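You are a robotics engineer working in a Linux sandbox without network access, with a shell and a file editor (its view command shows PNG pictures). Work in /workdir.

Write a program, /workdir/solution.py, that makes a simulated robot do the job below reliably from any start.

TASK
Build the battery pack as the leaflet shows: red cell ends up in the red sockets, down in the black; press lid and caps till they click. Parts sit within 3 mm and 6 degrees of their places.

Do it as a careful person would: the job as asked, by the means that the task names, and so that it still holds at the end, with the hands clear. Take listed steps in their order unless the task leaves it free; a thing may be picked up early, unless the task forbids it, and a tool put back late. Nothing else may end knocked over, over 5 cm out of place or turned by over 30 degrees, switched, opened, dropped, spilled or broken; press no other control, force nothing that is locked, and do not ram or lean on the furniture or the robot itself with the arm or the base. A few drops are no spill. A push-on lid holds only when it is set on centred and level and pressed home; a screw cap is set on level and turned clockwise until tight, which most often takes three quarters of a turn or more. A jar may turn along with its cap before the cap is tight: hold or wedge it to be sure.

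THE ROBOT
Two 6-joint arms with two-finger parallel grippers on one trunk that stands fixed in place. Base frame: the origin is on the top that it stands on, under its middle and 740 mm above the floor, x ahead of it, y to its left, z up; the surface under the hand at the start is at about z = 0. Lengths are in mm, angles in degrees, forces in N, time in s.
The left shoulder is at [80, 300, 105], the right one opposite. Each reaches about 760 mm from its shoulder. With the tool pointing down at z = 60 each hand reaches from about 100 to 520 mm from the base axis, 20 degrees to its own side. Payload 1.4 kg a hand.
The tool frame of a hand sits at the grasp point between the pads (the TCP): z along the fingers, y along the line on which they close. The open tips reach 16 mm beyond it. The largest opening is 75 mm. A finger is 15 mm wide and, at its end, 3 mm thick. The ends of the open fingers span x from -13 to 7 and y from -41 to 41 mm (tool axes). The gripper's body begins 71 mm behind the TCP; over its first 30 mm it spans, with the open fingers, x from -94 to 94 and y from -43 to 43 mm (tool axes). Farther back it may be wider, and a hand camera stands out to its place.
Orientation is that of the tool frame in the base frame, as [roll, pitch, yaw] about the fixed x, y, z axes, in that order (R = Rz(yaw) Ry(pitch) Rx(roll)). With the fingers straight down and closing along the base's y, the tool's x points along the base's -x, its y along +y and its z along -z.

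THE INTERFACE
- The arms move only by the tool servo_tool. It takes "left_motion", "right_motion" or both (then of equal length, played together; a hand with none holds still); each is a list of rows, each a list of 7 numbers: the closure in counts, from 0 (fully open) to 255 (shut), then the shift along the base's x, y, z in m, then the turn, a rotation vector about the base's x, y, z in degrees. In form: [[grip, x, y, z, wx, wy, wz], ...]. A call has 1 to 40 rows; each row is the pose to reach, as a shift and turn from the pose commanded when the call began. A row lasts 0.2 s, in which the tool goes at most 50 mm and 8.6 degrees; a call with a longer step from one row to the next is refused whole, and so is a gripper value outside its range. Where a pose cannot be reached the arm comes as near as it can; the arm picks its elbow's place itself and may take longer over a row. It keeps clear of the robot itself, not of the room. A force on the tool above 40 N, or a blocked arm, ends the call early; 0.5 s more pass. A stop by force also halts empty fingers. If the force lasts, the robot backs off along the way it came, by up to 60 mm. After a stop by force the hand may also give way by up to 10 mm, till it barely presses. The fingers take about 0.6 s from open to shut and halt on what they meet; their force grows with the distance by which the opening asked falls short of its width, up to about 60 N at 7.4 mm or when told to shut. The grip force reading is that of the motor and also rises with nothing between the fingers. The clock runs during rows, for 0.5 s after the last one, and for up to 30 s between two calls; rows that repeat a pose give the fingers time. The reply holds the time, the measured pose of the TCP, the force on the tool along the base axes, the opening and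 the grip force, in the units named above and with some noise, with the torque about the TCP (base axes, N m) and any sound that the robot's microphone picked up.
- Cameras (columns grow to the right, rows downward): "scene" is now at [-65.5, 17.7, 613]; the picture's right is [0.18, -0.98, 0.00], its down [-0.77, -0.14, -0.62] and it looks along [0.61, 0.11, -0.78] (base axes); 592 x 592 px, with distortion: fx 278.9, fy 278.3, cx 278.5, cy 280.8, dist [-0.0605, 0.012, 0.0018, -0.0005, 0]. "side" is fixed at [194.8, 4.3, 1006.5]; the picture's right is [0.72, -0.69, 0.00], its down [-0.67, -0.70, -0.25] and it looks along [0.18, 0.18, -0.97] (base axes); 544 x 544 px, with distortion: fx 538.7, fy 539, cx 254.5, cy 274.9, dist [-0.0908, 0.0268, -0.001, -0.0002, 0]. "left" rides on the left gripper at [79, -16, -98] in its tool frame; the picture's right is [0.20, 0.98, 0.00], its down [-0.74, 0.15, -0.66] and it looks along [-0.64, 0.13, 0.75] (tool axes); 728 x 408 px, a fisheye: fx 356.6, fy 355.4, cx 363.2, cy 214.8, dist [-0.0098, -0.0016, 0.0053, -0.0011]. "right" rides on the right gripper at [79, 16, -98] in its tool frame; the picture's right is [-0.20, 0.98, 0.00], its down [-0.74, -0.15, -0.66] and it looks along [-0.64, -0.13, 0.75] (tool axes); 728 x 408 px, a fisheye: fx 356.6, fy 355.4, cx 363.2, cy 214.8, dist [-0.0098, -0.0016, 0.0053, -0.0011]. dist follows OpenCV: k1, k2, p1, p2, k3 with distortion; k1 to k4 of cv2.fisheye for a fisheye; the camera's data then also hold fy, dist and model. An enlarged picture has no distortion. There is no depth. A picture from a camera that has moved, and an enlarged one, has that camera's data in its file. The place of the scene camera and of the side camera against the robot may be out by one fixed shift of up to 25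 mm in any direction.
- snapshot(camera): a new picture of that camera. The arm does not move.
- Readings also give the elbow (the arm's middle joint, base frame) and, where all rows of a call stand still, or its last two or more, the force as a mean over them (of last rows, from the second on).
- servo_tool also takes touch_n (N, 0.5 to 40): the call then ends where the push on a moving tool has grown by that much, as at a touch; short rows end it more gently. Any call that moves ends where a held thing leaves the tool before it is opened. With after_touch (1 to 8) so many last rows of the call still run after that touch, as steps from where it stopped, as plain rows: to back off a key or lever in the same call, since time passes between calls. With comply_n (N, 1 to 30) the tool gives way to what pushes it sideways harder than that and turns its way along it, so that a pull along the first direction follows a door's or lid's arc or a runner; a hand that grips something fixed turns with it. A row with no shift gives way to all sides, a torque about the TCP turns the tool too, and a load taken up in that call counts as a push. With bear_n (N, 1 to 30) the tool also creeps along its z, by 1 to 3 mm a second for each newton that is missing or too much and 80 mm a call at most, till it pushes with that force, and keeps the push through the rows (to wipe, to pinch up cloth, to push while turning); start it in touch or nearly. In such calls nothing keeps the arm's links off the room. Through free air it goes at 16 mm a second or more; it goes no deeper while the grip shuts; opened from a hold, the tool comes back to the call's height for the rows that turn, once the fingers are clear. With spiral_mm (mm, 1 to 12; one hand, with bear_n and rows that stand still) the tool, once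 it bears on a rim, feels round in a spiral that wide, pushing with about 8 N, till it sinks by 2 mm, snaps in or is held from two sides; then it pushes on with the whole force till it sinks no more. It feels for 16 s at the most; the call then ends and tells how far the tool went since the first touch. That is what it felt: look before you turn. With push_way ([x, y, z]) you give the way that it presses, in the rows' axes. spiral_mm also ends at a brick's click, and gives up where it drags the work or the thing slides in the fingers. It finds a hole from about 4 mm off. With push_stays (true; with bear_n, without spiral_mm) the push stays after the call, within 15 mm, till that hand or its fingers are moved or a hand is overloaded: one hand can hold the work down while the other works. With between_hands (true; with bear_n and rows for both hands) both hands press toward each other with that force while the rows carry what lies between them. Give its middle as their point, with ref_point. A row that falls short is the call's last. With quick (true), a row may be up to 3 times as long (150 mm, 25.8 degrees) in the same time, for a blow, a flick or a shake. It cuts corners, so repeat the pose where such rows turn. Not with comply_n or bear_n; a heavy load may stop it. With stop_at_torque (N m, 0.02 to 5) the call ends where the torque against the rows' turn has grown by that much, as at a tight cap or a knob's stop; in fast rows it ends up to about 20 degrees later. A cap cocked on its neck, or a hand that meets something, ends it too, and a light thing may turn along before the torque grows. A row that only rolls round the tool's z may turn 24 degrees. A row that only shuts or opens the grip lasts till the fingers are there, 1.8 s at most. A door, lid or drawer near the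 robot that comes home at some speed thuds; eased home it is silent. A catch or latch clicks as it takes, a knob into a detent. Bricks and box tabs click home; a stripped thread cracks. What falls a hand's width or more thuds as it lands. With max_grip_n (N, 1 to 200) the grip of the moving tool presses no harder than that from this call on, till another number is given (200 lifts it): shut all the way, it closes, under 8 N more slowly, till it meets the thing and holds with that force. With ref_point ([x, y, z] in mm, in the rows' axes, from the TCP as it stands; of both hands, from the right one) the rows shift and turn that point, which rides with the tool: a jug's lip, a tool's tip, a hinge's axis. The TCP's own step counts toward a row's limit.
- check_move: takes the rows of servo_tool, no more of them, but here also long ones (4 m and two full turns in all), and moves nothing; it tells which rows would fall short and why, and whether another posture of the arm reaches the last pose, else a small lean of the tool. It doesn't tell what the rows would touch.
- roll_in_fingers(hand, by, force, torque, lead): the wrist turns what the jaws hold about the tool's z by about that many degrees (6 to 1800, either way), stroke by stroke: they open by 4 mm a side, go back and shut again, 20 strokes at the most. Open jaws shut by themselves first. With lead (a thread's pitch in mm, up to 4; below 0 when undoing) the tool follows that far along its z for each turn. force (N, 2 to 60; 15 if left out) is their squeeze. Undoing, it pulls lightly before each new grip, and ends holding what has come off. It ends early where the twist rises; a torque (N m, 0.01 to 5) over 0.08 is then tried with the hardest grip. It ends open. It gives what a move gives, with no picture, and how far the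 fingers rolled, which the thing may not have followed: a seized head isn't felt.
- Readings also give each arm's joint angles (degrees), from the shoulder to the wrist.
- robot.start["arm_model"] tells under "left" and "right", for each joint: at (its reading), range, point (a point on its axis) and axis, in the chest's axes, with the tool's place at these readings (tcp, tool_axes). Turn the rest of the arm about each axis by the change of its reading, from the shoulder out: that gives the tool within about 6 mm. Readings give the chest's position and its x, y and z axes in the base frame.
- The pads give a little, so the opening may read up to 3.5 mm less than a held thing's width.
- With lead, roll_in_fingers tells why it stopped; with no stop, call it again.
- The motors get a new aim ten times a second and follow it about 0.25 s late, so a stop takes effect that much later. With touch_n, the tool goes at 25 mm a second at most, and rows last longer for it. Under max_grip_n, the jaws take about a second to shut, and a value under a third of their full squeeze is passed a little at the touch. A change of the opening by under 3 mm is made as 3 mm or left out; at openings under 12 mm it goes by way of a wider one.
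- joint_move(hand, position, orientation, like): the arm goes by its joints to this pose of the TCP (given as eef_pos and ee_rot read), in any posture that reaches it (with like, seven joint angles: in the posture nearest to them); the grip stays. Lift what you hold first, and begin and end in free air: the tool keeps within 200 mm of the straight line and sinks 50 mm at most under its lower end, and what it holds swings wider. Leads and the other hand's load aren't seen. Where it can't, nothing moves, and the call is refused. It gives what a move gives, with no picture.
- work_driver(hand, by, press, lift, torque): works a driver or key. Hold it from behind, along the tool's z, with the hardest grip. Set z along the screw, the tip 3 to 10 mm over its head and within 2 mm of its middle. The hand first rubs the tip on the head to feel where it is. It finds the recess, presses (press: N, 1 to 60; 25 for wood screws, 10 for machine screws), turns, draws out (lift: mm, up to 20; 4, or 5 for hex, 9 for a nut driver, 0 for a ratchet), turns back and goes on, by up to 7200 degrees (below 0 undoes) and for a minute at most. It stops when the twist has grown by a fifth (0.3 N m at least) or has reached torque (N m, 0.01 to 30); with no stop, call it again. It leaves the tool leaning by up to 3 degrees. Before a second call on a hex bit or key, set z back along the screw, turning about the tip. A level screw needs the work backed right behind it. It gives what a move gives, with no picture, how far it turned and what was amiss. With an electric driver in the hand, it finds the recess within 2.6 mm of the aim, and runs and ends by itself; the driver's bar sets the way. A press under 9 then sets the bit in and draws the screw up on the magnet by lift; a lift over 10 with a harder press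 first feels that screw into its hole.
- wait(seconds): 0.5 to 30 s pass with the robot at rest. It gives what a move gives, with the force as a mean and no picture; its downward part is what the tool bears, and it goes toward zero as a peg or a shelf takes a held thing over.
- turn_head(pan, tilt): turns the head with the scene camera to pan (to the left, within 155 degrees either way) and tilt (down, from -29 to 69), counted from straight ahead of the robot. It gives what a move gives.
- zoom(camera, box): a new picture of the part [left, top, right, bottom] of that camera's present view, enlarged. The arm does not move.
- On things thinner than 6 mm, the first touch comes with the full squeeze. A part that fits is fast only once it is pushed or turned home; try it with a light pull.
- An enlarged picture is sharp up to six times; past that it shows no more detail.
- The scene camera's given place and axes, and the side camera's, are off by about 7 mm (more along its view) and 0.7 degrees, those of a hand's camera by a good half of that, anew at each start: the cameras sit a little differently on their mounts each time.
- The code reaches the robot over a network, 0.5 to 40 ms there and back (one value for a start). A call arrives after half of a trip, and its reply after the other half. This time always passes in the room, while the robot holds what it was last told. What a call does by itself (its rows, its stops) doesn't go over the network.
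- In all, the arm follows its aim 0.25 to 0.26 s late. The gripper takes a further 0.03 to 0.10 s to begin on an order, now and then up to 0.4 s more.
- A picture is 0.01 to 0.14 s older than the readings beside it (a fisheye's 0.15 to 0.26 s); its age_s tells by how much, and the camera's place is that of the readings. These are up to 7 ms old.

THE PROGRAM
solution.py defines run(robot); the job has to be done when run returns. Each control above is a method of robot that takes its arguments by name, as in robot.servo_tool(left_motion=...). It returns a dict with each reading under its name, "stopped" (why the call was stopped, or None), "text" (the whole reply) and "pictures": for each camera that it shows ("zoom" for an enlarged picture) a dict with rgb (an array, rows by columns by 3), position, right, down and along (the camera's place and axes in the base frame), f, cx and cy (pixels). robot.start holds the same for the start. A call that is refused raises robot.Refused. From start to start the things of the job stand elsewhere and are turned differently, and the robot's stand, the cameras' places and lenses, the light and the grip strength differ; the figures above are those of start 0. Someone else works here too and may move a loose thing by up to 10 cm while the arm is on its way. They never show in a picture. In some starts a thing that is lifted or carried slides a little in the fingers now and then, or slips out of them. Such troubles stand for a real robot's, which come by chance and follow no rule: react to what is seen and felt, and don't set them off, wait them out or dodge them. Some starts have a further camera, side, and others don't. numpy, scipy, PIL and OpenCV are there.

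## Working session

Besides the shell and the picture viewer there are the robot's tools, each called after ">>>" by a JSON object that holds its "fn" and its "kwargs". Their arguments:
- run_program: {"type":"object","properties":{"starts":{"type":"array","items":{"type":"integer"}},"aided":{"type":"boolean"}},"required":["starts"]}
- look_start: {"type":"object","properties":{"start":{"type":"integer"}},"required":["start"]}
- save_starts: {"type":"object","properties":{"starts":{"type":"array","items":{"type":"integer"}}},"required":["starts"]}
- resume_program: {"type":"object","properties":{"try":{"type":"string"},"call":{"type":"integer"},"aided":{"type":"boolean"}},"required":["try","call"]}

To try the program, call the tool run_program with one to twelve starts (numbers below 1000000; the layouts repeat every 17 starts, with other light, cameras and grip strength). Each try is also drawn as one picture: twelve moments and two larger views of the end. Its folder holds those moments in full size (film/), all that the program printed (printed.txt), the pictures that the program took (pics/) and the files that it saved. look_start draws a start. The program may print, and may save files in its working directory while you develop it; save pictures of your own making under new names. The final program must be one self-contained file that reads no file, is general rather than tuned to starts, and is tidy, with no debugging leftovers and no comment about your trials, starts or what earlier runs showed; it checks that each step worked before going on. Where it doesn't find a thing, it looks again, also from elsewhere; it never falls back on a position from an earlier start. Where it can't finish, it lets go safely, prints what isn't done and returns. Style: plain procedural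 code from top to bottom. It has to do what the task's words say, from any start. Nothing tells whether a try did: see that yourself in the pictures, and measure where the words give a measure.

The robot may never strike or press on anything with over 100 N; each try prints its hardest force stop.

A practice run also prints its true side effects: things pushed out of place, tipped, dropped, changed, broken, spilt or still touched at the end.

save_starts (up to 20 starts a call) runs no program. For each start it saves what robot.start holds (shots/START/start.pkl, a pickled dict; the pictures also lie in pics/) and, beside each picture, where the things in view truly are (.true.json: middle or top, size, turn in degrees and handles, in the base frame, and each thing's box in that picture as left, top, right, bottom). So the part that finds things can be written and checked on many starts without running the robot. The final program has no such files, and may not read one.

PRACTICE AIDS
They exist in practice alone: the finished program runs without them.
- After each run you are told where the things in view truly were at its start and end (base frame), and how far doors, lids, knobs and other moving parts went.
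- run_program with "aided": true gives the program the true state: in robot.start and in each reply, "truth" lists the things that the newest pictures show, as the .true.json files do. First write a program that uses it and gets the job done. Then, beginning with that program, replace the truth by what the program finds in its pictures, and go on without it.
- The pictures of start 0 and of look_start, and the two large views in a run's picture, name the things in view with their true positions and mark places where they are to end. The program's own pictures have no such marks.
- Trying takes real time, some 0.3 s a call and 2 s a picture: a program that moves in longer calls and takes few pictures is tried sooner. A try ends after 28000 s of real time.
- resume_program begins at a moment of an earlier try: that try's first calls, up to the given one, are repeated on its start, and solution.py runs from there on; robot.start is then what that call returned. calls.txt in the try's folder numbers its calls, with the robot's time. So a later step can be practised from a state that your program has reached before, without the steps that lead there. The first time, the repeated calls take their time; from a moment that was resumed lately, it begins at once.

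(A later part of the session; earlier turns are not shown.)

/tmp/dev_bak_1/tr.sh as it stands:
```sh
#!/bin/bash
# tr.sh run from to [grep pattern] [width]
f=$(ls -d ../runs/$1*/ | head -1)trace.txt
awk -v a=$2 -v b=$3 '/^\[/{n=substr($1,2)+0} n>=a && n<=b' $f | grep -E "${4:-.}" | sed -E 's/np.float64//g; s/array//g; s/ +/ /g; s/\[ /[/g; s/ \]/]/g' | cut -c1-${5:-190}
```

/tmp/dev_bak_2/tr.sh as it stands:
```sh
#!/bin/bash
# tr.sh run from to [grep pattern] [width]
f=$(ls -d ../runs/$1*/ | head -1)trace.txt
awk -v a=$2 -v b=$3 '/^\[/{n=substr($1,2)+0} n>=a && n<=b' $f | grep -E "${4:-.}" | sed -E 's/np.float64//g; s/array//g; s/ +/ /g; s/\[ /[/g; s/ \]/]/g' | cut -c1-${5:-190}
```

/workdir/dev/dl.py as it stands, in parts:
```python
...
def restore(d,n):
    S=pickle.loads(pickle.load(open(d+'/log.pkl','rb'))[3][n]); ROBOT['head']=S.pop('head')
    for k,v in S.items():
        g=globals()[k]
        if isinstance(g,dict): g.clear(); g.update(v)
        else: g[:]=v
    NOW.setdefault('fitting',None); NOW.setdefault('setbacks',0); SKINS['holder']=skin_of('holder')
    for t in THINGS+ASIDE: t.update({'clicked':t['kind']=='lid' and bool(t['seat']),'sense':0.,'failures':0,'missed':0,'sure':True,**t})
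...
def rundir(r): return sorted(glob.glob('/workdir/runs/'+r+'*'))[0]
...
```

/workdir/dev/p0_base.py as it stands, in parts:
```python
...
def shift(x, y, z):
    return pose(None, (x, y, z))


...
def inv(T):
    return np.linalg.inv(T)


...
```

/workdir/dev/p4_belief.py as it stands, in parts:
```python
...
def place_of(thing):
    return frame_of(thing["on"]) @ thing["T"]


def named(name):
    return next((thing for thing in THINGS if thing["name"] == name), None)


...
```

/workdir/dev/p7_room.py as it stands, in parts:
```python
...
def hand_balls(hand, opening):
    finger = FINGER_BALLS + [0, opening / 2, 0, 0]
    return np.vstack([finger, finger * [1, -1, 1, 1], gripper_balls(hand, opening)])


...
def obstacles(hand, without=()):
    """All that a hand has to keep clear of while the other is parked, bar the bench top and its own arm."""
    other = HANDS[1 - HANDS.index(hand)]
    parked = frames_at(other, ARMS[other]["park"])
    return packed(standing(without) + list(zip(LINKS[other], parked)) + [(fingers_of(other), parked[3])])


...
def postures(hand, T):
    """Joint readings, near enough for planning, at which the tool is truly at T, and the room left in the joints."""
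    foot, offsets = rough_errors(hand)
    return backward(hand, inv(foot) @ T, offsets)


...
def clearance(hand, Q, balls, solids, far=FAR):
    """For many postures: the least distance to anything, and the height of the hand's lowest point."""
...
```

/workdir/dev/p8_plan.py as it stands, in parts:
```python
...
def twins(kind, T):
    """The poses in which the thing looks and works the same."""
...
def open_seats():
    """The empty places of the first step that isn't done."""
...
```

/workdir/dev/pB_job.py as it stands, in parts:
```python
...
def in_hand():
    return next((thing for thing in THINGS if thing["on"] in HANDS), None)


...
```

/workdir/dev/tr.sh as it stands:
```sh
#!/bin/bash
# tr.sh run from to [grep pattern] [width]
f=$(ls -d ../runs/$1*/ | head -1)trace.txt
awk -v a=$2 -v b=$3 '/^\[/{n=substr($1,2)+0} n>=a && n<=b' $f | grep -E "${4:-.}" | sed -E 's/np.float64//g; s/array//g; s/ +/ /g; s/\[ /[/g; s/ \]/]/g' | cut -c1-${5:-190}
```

```bash
cd /workdir/dev; ./tr.sh 028_start221 608 617 'plan|drive|red_cap|holder' 150 | head -40; cat > t37.py <<'E'
from dl import *
d=rundir(sys.argv[1])
for n in map(int,sys.argv[2:]):
    restore(d,n); t=in_hand(); hand=t['on']
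    seat=[s for s in open_seats() if s['kind']==t['kind']][0]
    T=twins(t['kind'],place_of(named('holder'))@seat['T'])@inv(t['T'])
    for T1 in T:
        r=[postures(hand,X[None])[1][0] for X in (T1,shift(0,0,17)@T1,T1@shift(0,0,-30))]
        if min(r)>-3:
            cl=[clearance(hand,postures(hand,X[None])[0],hand_balls(hand,t['width']+6),obstacles(hand,(t['name'],)),10.)  for X in (T1,T1@shift(0,0,-14),shift(0,0,17)@T1,T1@shift(0,0,-30))]
            print(n,'way',round(np.degrees(np.arctan2(T1[1,2],T1[0,2]))),'room',np.round(r,1),'clear',np.round([c[0][0] for c in cl],1),'h',np.round(cl[0][1],1),'q',postures(hand,T1[None])[0][0].round(), 'x up' if T1[2,0]>0 else 'x down')
E
OMP_NUM_THREADS=1 python t37.py 028_start221 608 619 749 753 796
```

```text
[608] drive right rows 4 off [-0.12 -0.07 0.05] [0.07 0.54 0.24] F [0.3 0.3 -1.5] w 17.3 
[608] plan red_cap rounds 577 moves 1 cost 6.7 [0.0, 6.7]
[608] MOVE right red_cap right [225.57 -73.29 20.7] -> red cap at (-107, -18) [431.24 82.51 36.73] tilt 30 60 grasp [-11.59 -0.03 9.34]
[610] drive right rows 42 off [-0.23 -0.47 -0.01] [0.58 -0.65 1.38] F [-2.2 0.1 0.] w 17.3 
[611] sight holder share 0.63 count 335 surprise 15 spread 2.6 [-3.83 -1.01 0.6 -0.87 0.69 -0.3]
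[611] again red_cap 0.46 2 ((0.45), ([-0.04, -0.03, 0.86, 0.67, -1.35, 0.]))
[611] sight red_cap share 0.46 count 26 surprise 2 spread 1.6 [-0.05 -0. 0.75 0.66 -0.33 0.]
[612] drive right rows 5 off [-0.02 0.09 0.02] [1.16 0.43 1.07] F [-4.4 -3.4 0.] w 17.3 
[613] drive right rows 3 off [-0.35 0.24 -0.14] [-0.82 0.09 -1.26] F [3.7 1.5 -0.8] w 17.3 
[614] drive right rows 3 off [-0.09 -0.02 -0.09] [-0.34 0.55 -0.81] F [0. -1.1 -2.] w 17.3 
[615] drive right rows 3 off [-0.08 -0.01 -0.07] [-0.29 0.58 -0.79] F [0.7 -0.7 -2.4] w 17.3 
[616] again holder 0.45 9 ((0.45), ([-0.17, 0.75, 1.3 , -0.02, 0.09, -0.02]))
[616] sight holder share 0.45 count 346 surprise 9 spread 1.0 [-0.12 0.72 1.31 -0.03 0.08 -0.02]
[616] again red_cap 0.38 0 ((0.38), ([0.51, -0.09, 0.08, -0.41, -0.82, -0.]))
[616] sight red_cap share 0.38 count 26 surprise 0 spread 1.5 [0.44 -0.09 0.02 -0.34 -0.24 -0.]
[616] absent? red_cap 0.37 0.75
[617] sight holder share 0.79 count 357 surprise 0 spread 0.8 [-0.03 0.11 0.11 -0.02 -0.02 0.01]
[617] not placed red_cap
 TRUTH red_cap err [-0.9 1.2 0.1] true [433.0, 84.0, 52.0] tilt 1
608 way 116 room [9.8 7.3 5.2] clear [-30.4 -26.5 -30.3 -33.4] h [5.1] q [ 32.  56.  50.  63. -61. -81.] x down
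608 way -19 room [21.2 18.7 18. ] clear [-23.3 -15.4 -16.  -14.6] h [5.3] q [61. 49. 64. 47. 57. 67.] x down
608 way -4 room [38.8 38.8 37. ] clear [-17.1 -12.7 -15.3 -11. ] h [5.3] q [60. 36. 88. 15. 49. 43.] x down
608 way 11 room [51.2 51.2 49.3] clear [-12.2 -11.6 -12.7  -8.8] h [5.3] q [ 57.  29. 102.  -4.  37.  25.] x down
608 way 26 room [64.7 66.4 59.9] clear [-11.5 -11.6 -10.3  -7.3] h [5.3] q [ 53.  25. 110. -15.  22.  13.] x down
608 way 41 room [61.2 62.8 55.8] clear [-14.3  -7.2  -7.7   0.9] h [5.3] q [ 48.  24. 114. -19.   5.   2.] x down
608 way 56 room [61.9 63.5 56.6] clear [-14.4  -7.4  -1.7   0.7] h [5.3] q [ 43.  24. 113. -18. -13.  -8.] x down
608 way 71 room [59.  58.9 57.2] clear [ 2.5 10.   2.1 10. ] h [5.2] q [ 39.  27. 108. -12. -29. -19.] x down
608 way 86 room [44.4 44.4 42.4] clear [-12.1 -15.6  -3.7 -11.4] h [5.2] q [ 35.  32.  98.   1. -44. -33.] x down
608 way 101 room [33.2 33.2 31.7] clear [-10.5 -14.7 -15.5 -10.6] h [5.2] q [ 33.  40.  81.  24. -55. -53.] x down
619 way 116 room [11.1  8.5  6.6] clear [-30.5 -26.6 -30.4 -32.1] h [4.9] q [ 32.  55.  52.  61. -60. -81.] x down
619 way -19 room [20.8 18.2 17.5] clear [-23.1 -15.6 -16.2 -14.7] h [5.] q [61. 49. 63. 48. 57. 67.] x down
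619 way -4 room [38.7 38.7 37. ] clear [-17.3 -12.9 -15.5 -11.3] h [5.] q [59. 36. 88. 16. 49. 43.] x down
619 way 11 room [51.  51.  49.1] clear [-12.5 -11.8 -13.   -9. ] h [5.] q [ 57.  29. 102.  -4.  37.  25.] x down
619 way 26 room [64.7 66.2 60. ] clear [-11.2 -11.9 -10.5  -7.6] h [5.] q [ 53.  25. 110. -15.  22.  12.] x down
619 way 41 room [61.1 62.7 55.7] clear [-14.5  -7.4  -7.9   0.7] h [5.] q [ 48.  23. 114. -19.   5.   1.] x down
619 way 56 room [61.7 63.3 56.4] clear [-14.7  -7.6  -2.    0.5] h [5.] q [ 43.  24. 113. -19. -12.  -9.] x down
619 way 71 room [59.4 59.4 57.7] clear [ 1.9 10.   1.8 10. ] h [5.] q [ 39.  26. 108. -13. -29. -20.] x down
619 way 86 room [44.9 44.9 42.9] clear [-12.2 -15.6  -3.7 -11.6] h [5.] q [ 35.  31.  99.   0. -43. -34.] x down
619 way 101 room [33.7 33.7 32.1] clear [-10.6 -14.5 -15.5 -10.3] h [4.9] q [ 33.  39.  82.  23. -54. -54.] x down
749 way 116 room [11.9  9.4  7.4] clear [-29.7 -25.8 -29.6 -32.8] h [3.3] q [ 32.  55.  53.  60. -61. -80.] x down
749 way -19 room [20.4 17.8 16.9] clear [-22.5 -15.6 -16.5 -15.2] h [3.3] q [61. 49. 63. 48. 57. 68.] x down
749 way -4 room [38.2 38.2 36.5] clear [-17.6 -13.2 -15.6 -11.2] h [3.3] q [59. 36. 88. 15. 50. 43.] x down
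749 way 11 room [50.6 50.6 48.6] clear [-12.5 -12.  -13.3  -9. ] h [3.3] q [ 57.  29. 102.  -5.  37.  25.] x down
749 way 26 room [64.4 65.8 59.6] clear [-10.9 -12.1 -10.7  -7.4] h [3.4] q [ 53.  25. 111. -15.  22.  12.] x down
749 way 41 room [60.7 62.3 55.2] clear [-16.2  -9.2  -7.9  -1.1] h [3.4] q [ 48.  24. 114. -20.   5.   2.] x down
749 way 56 room [61.2 62.8 55.9] clear [-16.3  -9.3  -2.   -1.3] h [3.3] q [ 43.  24. 114. -20. -12.  -8.] x down
749 way 71 room [59.5 59.5 57.8] clear [ 2.1 10.   1.7 10. ] h [3.3] q [ 39.  26. 109. -14. -29. -19.] x down
749 way 86 room [44.8 44.8 42.8] clear [-11.8 -15.4  -3.4 -11.3] h [3.3] q [ 35.  31.  99.  -1. -43. -33.] x down
749 way 101 room [33.4 33.4 31.8] clear [-10.7 -14.5 -15.7 -10.6] h [3.3] q [ 33.  39.  83.  22. -55. -53.] x down
753 way 116 room [11.9  9.4  7.5] clear [-29.7 -25.8 -29.6 -32.8] h [3.3] q [ 32.  55.  53.  59. -61. -80.] x down
753 way -19 room [20.4 17.8 16.9] clear [-22.5 -15.6 -16.5 -15.2] h [3.3] q [61. 49. 63. 48. 57. 68.] x down
753 way -4 room [38.2 38.2 36.4] clear [-17.6 -13.2 -15.6 -11.2] h [3.3] q [59. 36. 88. 15. 50. 43.] x down
753 way 11 room [50.6 50.6 48.6] clear [-12.5 -12.  -13.2  -9. ] h [3.3] q [ 57.  29. 102.  -5.  37.  25.] x down
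753 way 26 room [64.3 65.8 59.5] clear [-10.9 -12.1 -10.6  -7.4] h [3.4] q [ 53.  25. 111. -16.  22.  12.] x down
753 way 41 room [60.6 62.2 55.1] clear [-16.2  -9.1  -7.9  -1.1] h [3.4] q [ 48.  23. 114. -20.   5.   2.] x down
753 way 56 room [61.1 62.7 55.7] clear [-16.3  -9.3  -2.   -1.3] h [3.4] q [ 43.  24. 114. -20. -12.  -8.] x down
753 way 71 room [59.5 59.5 57.9] clear [ 2.1 10.   1.7 10. ] h [3.3] q [ 39.  26. 109. -14. -28. -19.] x down
753 way 86 room [44.9 44.9 42.9] clear [-11.8 -15.4  -3.4 -11.3] h [3.3] q [ 35.  31. 100.  -1. -43. -33.] x down
753 way 101 room [33.5 33.5 31.9] clear [-10.7 -14.5 -15.7 -10.6] h [3.3] q [ 33.  39.  83.  22. -55. -53.] x down
796 way 116 room [11.3  8.8  6.8] clear [-30.  -26.1 -29.9 -31.7] h [5.7] q [ 32.  55.  52.  61. -60. -80.] x down
796 way -19 room [20.5 17.9 17.1] clear [-23.3 -15.3 -14.3 -13. ] h [5.7] q [61. 49. 63. 48. 58. 68.] x down
796 way -4 room [38.2 38.2 36.4] clear [-15.4 -11.  -14.6 -10.7] h [5.7] q [59. 36. 88. 16. 50. 43.] x down
796 way 11 room [50.5 50.6 48.6] clear [-13.2 -10.6 -12.2  -7.7] h [5.7] q [ 57.  29. 102.  -4.  37.  25.] x down
796 way 26 room [64.6 65.8 59.9] clear [-13.1 -10.  -11.   -7. ] h [5.8] q [ 53.  25. 110. -15.  22.  12.] x down
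796 way 41 room [61.  62.6 55.6] clear [-13.8  -6.7  -7.8   1.3] h [5.8] q [ 48.  23. 114. -19.   5.   2.] x down
796 way 56 room [61.6 63.2 56.2] clear [-13.9  -6.9  -1.9   1.2] h [5.8] q [ 43.  24. 113. -19. -12.  -9.] x down
796 way 71 room [59.6 59.6 57.9] clear [ 2.1 10.   1.8 10. ] h [5.8] q [ 39.  26. 109. -13. -28. -20.] x down
796 way 86 room [45. 45. 43.] clear [-11.  -14.5  -2.6 -11.4] h [5.7] q [ 35.  31.  99.   0. -43. -34.] x down
796 way 101 room [33.7 33.7 32.1] clear [-11.6 -13.6 -16.6 -10.3] h [5.7] q [ 33.  39.  83.  23. -54. -53.] x down
```

```bash
cd /workdir/dev; wc -l p*.py; cat pA_watch.py
```

```text
   119 p0_base.py
    72 p1_kin.py
   175 p2_shapes.py
   229 p3_fit.py
   176 p4_belief.py
    68 p5_look.py
   273 p6_find.py
   189 p7_room.py
   353 p8_plan.py
   163 p9_move.py
   327 pA_watch.py
   403 pB_job.py
  2547 total


# ---------------------------------------------------------------- taking pictures and keeping track of things

MOVED, SLID = variances(8, 8, 0, 0, 0, 8), variances([2.5] * 3, [4] * 3)
SLIPPED = variances(2.5, 0.4, 2.5, 0.8, 4, 0.8)  # along the pads
BENCH = np.array([4.9, 0.06, 0.24, 0.6, 0.12, 0.14])
WHITES = dict(scene=[], left=[], right=[])
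MEMORY = {}
NEAR_VIEW, FAR_VIEW = np.array([0.0, -5, 95, 80, 0, 0]), np.array([0.0, 25, 62, 75, 0, 0])


def bench_colour(pic):
    """The commonest colour where a picture should show the bench top."""
    C, (h, w) = eye_of(pic), pic["rgb"].shape[:2]
    px = np.mgrid[8:w:14, 8:h:14].reshape(2, -1).T
    px = px[in_picture(pic, px)]
    d = rays(pic, px) @ C[:3, :3].T
    depth, paint = cast(whole_scene(), C[:3, 3], d)[:2]
    ground = C[:3, 3] + d * depth[:, None]
    c = tints(cv2.blur(pic["rgb"], (3, 3))[px[:, 1], px[:, 0]])
    weight = (paint == PAINT["table"]) * (np.linalg.norm(ground[:, :2] - [330, 0], axis=1) < 600) * (1 + 9 * BARE[bench_cells(ground)])
    weight = (weight + 0.02) * (np.exp(-0.5 * np.sum(((c - BENCH[:3]) / BENCH[3:]) ** 2, 1)) + 1e-9)
    close = np.exp(-0.5 * np.sum(((c[:, None] - c[::3]) / [0.12, 0.025, 0.035]) ** 2, -1)) * weight[:, None]
    best = close[:, close.sum(0).argmax()]
    return best @ c / best.sum()


def picture(camera, box=None):
    if box is None:
        pic = call("snapshot", camera=camera)["pictures"][camera]
    else:
        pic = call("zoom", camera=camera, box=[int(v) for v in box])["pictures"]["zoom"]
    pic = dict(pic, camera=camera, step=4 if camera in HANDS else 2 if box is None else 3)
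    if camera in HANDS:
        note_pose(camera, camera_pose(pic) @ inv(ARMS[camera]["mount"]))
    if box is None:
        WHITES[camera].append(bench_colour(pic))
        MEMORY[camera] = dict(pic)
    develop(pic, np.median(WHITES[camera], 0))
    trace("picture", camera, box, pic["white"], pic=pic)
    return pic


def forget(thing):
    """Drops a thing from what is believed. What sits on the holder is kept aside till that is found again."""
    trace("forget", thing["name"], place_of(thing)[:3, 3])
    ASIDE.extend(t for t in THINGS if t["on"] == thing["name"] and t["seat"])
    THINGS[:] = [t for t in THINGS if t is not thing and t["on"] != thing["name"]]
    if thing["kind"] == "holder":
        SKINS["holder"] = skin_of("holder")


def check_ends(pic, thing, T):
    """Weighs which end of a cap is the open one, from the side by its outline and from an end by the dark of its bore.
    Turns it if need be."""
    scene, C, number = whole_scene(), eye_of(pic), number_of(thing)
    eye = apply(inv(T), C[:3, 3])
    if np.linalg.norm(eye) > pic["f"] / 1.2:
        return
    facing, snug, bore = unit(eye)[2], [0.0, 0.0], 0.0

    def on_end(x, y, r):
        return apply(T, at_height(circle(x, y, r), 11 * np.sign(facing)))

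    def brightness(x, y, r):
        return sample(pic["colours"], project(pic, apply(inv(C), on_end(x, y, r))))[:, 0]

    for i, R in enumerate((UP, OVER) if abs(facing) < 0.7 else ()):
        scene[number] = (SHAPES[thing["kind"]], T @ R)
        seen = fit(pic, C, scene, [number], T @ R, variances([1.5] * 3, 4, 4, 0), search=False)
        outline = seen and seen["edges"]["outside"] == PAINT["table"]
        if seen is None or outline.sum() < 15:
            return
        snug[i] = np.mean((seen["found"] * np.exp(-(seen["left"] / 0.5) ** 2))[outline])
    if abs(facing) > 0.4 and np.all(cast(scene, C[:3, 3], unit(on_end(0, 0, 5.8) - C[:3, 3]))[2] == number):
        dark = max(np.percentile(brightness(x, y, 5.8), 25) - np.median(brightness(x, y, 2))
                   for x in (-1.2, 0, 1.2) for y in (-1.2, 0, 1.2))
        bore = np.sign(facing) * np.clip(3 * (dark - 0.1), -0.25, 0.45)
    thing["sense"] = 0.7 * thing["sense"] + snug[0] - snug[1] - bore
    trace("  capsense", thing["name"], round(snug[0] - snug[1] - bore, 2), round(thing["sense"], 2))
    if thing["sense"] < 0:
        thing.update(T=thing["T"] @ OVER, sense=-thing["sense"])


def check_slots(pic, lid):
    """The lid's slots are all alike and may have been matched one off: tries it a slot farther either way."""
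    poses, shares = [lid["T"] @ shift(x, 0, 0) for x in (0, -8, 8)], [0.03, 0, 0]
    for i, T in enumerate(poses):
        lid["T"] = T
        seen = examine(pic, lid)
        shares[i] += seen["share"] if seen and abs(seen["twist"][0]) < 2 else 0
    trace("  slots", np.round(shares, 2))
    lid["T"] = poses[np.argmax(shares)]


def examine_widely(pic, thing, seen):
    """Fits a thing once more as if it had been moved, and gives the better fit. The belief stays loose only if that is the new one."""
    before = BELIEF["cov"].copy()
    loosen(thing, MOVED if thing["on"] is None else SLIPPED if thing["on"] in HANDS else SLID)
    again = examine(pic, thing)
    trace("  again", thing["name"], round(seen["share"], 2), round(seen["surprise"]), again and (round(again["share"], 2), again["twist"]))
    if again and again["share"] > max(0.5, seen["share"] + (0.15 if seen["surprise"] <= 20 else -0.05)):
        return again
    BELIEF["cov"] = before
    return seen


def sight(pic, thing):
    """Corrects the belief by a thing in a picture. True if it is there, False if it isn't, None if the picture can't tell."""
    seen = examine(pic, thing)
    if seen is None or seen["count"] < 15:
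        return None
    spread, loose = seen["spread"], thing["on"] is None
    movable = thing["on"] == pic["camera"] if thing["on"] in HANDS else thing["failures"] or not (thing["seat"] and thing["sure"])
    if movable and (seen["share"] < 0.55 or seen["surprise"] > 20):
        seen = examine_widely(pic, thing, seen)
    trace("  sight", thing["name"], "share %.2f count %d surprise %.0f spread %.1f" % (seen["share"], seen["count"], seen["surprise"], spread), seen["twist"])
    if seen["share"] < (0.3 if seen["count"] > 200 and seen["surprise"] < 10 else 0.4):
        thing["missed"] += loose and seen["share"] < 0.15 and seen["count"] > 60
        return False if thing["missed"] > 3 or (spread < 8 and absent(pic, thing)) else None
    if seen["surprise"] > 20 and not movable:
        thing["sure"] &= not (thing["seat"] and seen["share"] > 0.7 and seen["count"] > 60)
        return None
    if seen["surprise"] > 60 and loose and thing["kind"] not in FIXTURES:  # it doesn't rest the way it was thought to
        return False
    absorb(seen)
    thing.update(missed=0, sure=thing["sure"] or bool(seen["share"] > 0.7 and seen["count"] > 25 and not thing["seat"]))
    if thing["kind"] in CAPS and loose:
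        check_ends(pic, thing, seen["T"])
    if thing["kind"] == "lid" and not thing["seat"]:
        check_slots(pic, thing)
    return True


def review(pic, wanted=(), most=6):
    """Fits the wanted things and the largest others that a picture shows. What is plainly gone from the bench is forgotten,
    and what seems gone from its seat is put in doubt."""
    view, ranked = inv(eye_of(pic)), []
    for thing in THINGS:
        P = apply(view @ place_of(thing), SKINS[thing["kind"]]["points"][:40])
        shown = (P[:, 2] > 0) & in_picture(pic, project(pic, P))
        size = np.mean(shown * SHAPES[thing["kind"]]["radius"] * pic["f"] / np.linalg.norm(P, axis=1))
        if thing["name"] in wanted or (size > 14 and shown.mean() > 0.25 and thing["kind"] != "leaflet"
                                       and not (thing["seat"] and thing["kind"] == "cell")):
            ranked.append((size, thing))
    verdicts = {}
    for _, thing in sorted(ranked, key=lambda entry: -entry[0]):
        if thing["name"] in wanted or not thing["sure"] or sum(v is not None for v in verdicts.values()) < most:
            verdicts[thing["name"]] = sight(pic, thing)
    for name, verdict in list(verdicts.items())[:-1]:
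        if verdict is False or (verdict is None and name in wanted):
            verdicts[name] = sight(pic, named(name))
    for thing in [named(name) for name, verdict in verdicts.items() if verdict is False]:
        thing["sure"] = thing["on"] in HANDS
        if thing["on"] is None:
            forget(thing)
    return verdicts


def absent(pic, thing):
    """Whether the picture shows, where the thing's colours should be, those of what is behind it."""
    scene, C, number = whole_scene(), eye_of(pic), number_of(thing)
    P = apply(place_of(thing), SKINS[thing["kind"]]["points"])
    px, d = project(pic, apply(inv(C), P)), unit(P - C[:3, 3])
    _, paint, body, _ = cast(scene, C[:3, 3], d)
    k = (body == number) & (paint != PAINT["any"]) & in_picture(pic, px)
    if k.mean() < 0.3:
        return False
    colours, behind = sample(pic["colours"], px[k]), cast(scene[:number] + scene[number + 1:], C[:3, 3], d[k])[1]
    own, other = (np.mean(likeness(colours, paints) > 0.1) for paints in (paint[k], behind))
    trace("  absent?", thing["name"], round(own, 2), round(other, 2))
    return own < 0.4 and other > own + 0.2


def look(hand, *names):
    """Takes a picture with a hand's camera. Tells what it shows of the named things."""
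    pic = picture(hand)
    fingers = examine(pic, hand)
    trace("  fingers", fingers and ("share %.2f count %d surprise %.0f" % (fingers["share"], fingers["count"], fingers["surprise"]), fingers["twist"]))
    if fingers and fingers["share"] > 0.4 and jaws_of(hand) > 3 and not held_by(hand):
        absorb(fingers)
    verdicts = review(pic, names)
    find_in(pic, list(KIT)[1:])
    find_in(pic, list(KIT)[1:], 0.45, 0.5)
    trace("looked", view=pic)
    return verdicts


def look_from_head(point, radius, *names):
    """Takes an enlarged picture of what is round a point with the head's camera."""
    for turned in (False, True):
        wide = MEMORY.get("scene") or picture("scene")
        P = apply(inv(eye_of(wide)), point)
        px, half = project(wide, P), np.clip(1.15 * radius * wide["f"] / np.linalg.norm(P), 50, 130)
        if turned or (P[2] > 0 and in_picture(wide, px, half)):
            break
        way = point - eye_of(wide)[:3, 3]
        turn_head(np.degrees(np.arctan2(point[1], point[0] + 100)), np.clip(90 - angle(way, -EZ), 30, 68))
    px = np.clip(px, half, np.array(wide["rgb"].shape[1::-1]) - half)
    pic = picture("scene", np.r_[px - half, px + half])
    verdicts = review(pic, names, 4)
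    trace("looked", view=pic)
    return verdicts


def inspect(thing):
    """Takes a hand's camera to where it has a free view of a thing. Tells what that shows of it, or else the head's camera."""
    name, verdict = thing["name"], None
    hand, posture = plan_look(thing) or (None, None)
    if hand and travel(hand, posture):
        verdict = look(hand, name)[name]
    if verdict is None and named(name) is thing:
        verdict = look_from_head(place_of(thing)[:3, 3], 60, name)[name]
    trace("inspected", name, hand, verdict, state=True)
    return verdict


def make_sure(thing):
    """Settles a doubt about a thing: it is kept if it is seen, or if it is seated and nothing speaks against it."""
    verdict = inspect(thing)
    thing["sure"] = bool(verdict or thing["clicked"] or (verdict is None and thing["seat"]))
    if not thing["sure"]:
        GHOSTS.append((thing["kind"], place_of(thing)[:3, 3]))
        forget(thing)
    elif verdict and thing["seat"] and thing["kind"] != "cell" and not thing["clicked"] and misfit(thing, seat_of(thing)) > 1.2:
        thing["seat"] = None
        hand_over(thing, None)


def check_step(step):
    """Looks over the things of a step that is done. Those that the head's camera can't make out are put in doubt."""
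    things = [thing for thing in THINGS if any(thing["seat"] == seat["name"] for seat in step)]
    for hand in HANDS:
        park(hand)
    verdicts = look_from_head(place_of(named("holder"))[:3, 3] + 40 * EZ, 130, "holder", *[thing["name"] for thing in things])
    for thing in things:
        thing["sure"] = bool(verdicts[thing["name"]])
    trace("checked", verdicts)


def turn_head(pan, tilt):
    if np.abs(np.subtract(NOW["head pan, tilt"], (pan, tilt))).max() > 2:
        call("turn_head", pan=float(np.clip(pan, -150, 150)), tilt=float(tilt))
        MEMORY.pop("scene", None)


def zoom_boxes(pic, votes):
    """Parts of a wide picture that together show all on the bench that may be a lacking thing."""
    paints = [PAINT[MAIN_PAINT[kind]] for kind in list(KIT)[1:] if lacking(kind) > 0]
    odd = (votes["votes"][..., paints].max(-1, initial=0) > 0.3).ravel()
    ground = on_level(pic, eye_of(pic), votes["px"], 10)
    odd &= within_work(ground) & (bench_room(ground) > 0)
    px, distance = votes["px"][odd], np.linalg.norm(ground[odd] - eye_of(pic)[:3, 3], axis=1)
    boxes, size = [], np.array(pic["rgb"].shape[1::-1])
    while len(px) > 1 and len(boxes) < 14:
        half = np.clip(150 * pic["f"] / distance, 50, 75)
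        near = np.abs(px[::3, None] - px).max(-1) < 0.65 * half[::3, None]
        best = near.sum(1).argmax()
        if near[best].sum() < 2:
            break
        h = half[::3][best]
        middle = np.clip((px[near[best]].min(0) + px[near[best]].max(0)) / 2, h, size - h)
        boxes.append(np.r_[middle - h, middle + h])
        px, distance = px[~near[best]], distance[~near[best]]
    return boxes


def scan():
    """Looks over what the head now faces: first the whole, then enlarged parts."""
    wide = picture("scene")
    review(wide, most=30)
    find_in(wide, ["leaflet"], 0.25)
    note_bare(votes_of(wide))
    find_in(wide, ["holder", "rack", "lid", "stand"])
    near = []
    for box in zoom_boxes(wide, votes_of(wide)):
        if any(lacking(kind) for kind in list(KIT)[1:]):
            near.append(picture("scene", box))
            review(near[-1], most=30)
            find_in(near[-1], list(KIT)[1:])
    for pic in near:
        find_in(pic, list(KIT)[1:], 0.25, 0.5)
        trace("looked", view=pic)
    trace("looked", view=wide)


def peek(hand, posture, swings):
    """Looks with a hand's camera from high over the bench, at the first of the swings at which there is room."""
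    for swing in swings:
        q = posture + [swing, 0, 0, 0, 0, 0]
        if clearance(hand, q[None], loaded_balls(hand, 75), obstacles(hand))[0][0] > 45 and travel(hand, q):
            return look(hand)


def get_bearings():
    """Each hand looks at the work from two sides, which shows where that hand truly is."""
    for hand in HANDS:
        way = np.mean([thing["T"][:3, 3] for thing in THINGS if thing["on"] is None], 0) - FOOT[hand]
        for posture, aside in ((NEAR_VIEW, -12), (FAR_VIEW + [0, 0, 0, 0, 12, 30], 12)):
            peek(hand, posture, np.degrees(np.arctan2(way[1], way[0])) + aside + np.array([0, 15, -15, 30, -30, 45, -45]))


def all_found():
    return not any(lacking(kind) for kind in KIT)


def scan_round():
    """Looks for all that is lacking with the head, also to both sides."""
    for hand in HANDS:
        park(hand)
    pan, tilt = ROBOT["head"]
    for turned in (0, 45, -45):
        if not turned or not all_found():
            turn_head(pan + turned, tilt)
            scan()
    trace("survey", {kind: lacking(kind) for kind in KIT if lacking(kind)}, state=True)


def peek_round():
    """Looks for all that is lacking with the hands, all round each arm's foot."""
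    for posture in (NEAR_VIEW, FAR_VIEW):
        for hand in sorted(HANDS, key=lambda hand: np.linalg.norm(np.mean([t["T"][:3, 3] for t in THINGS], 0) - FOOT[hand])):
            for swing in (75, 40, 5, -30, -65):
                if not all_found():
                    peek(hand, posture, -SIGN[hand] * swing + np.array([0, 10, -10]))
    trace("peeked", {kind: lacking(kind) for kind in KIT if lacking(kind)}, state=True)
```

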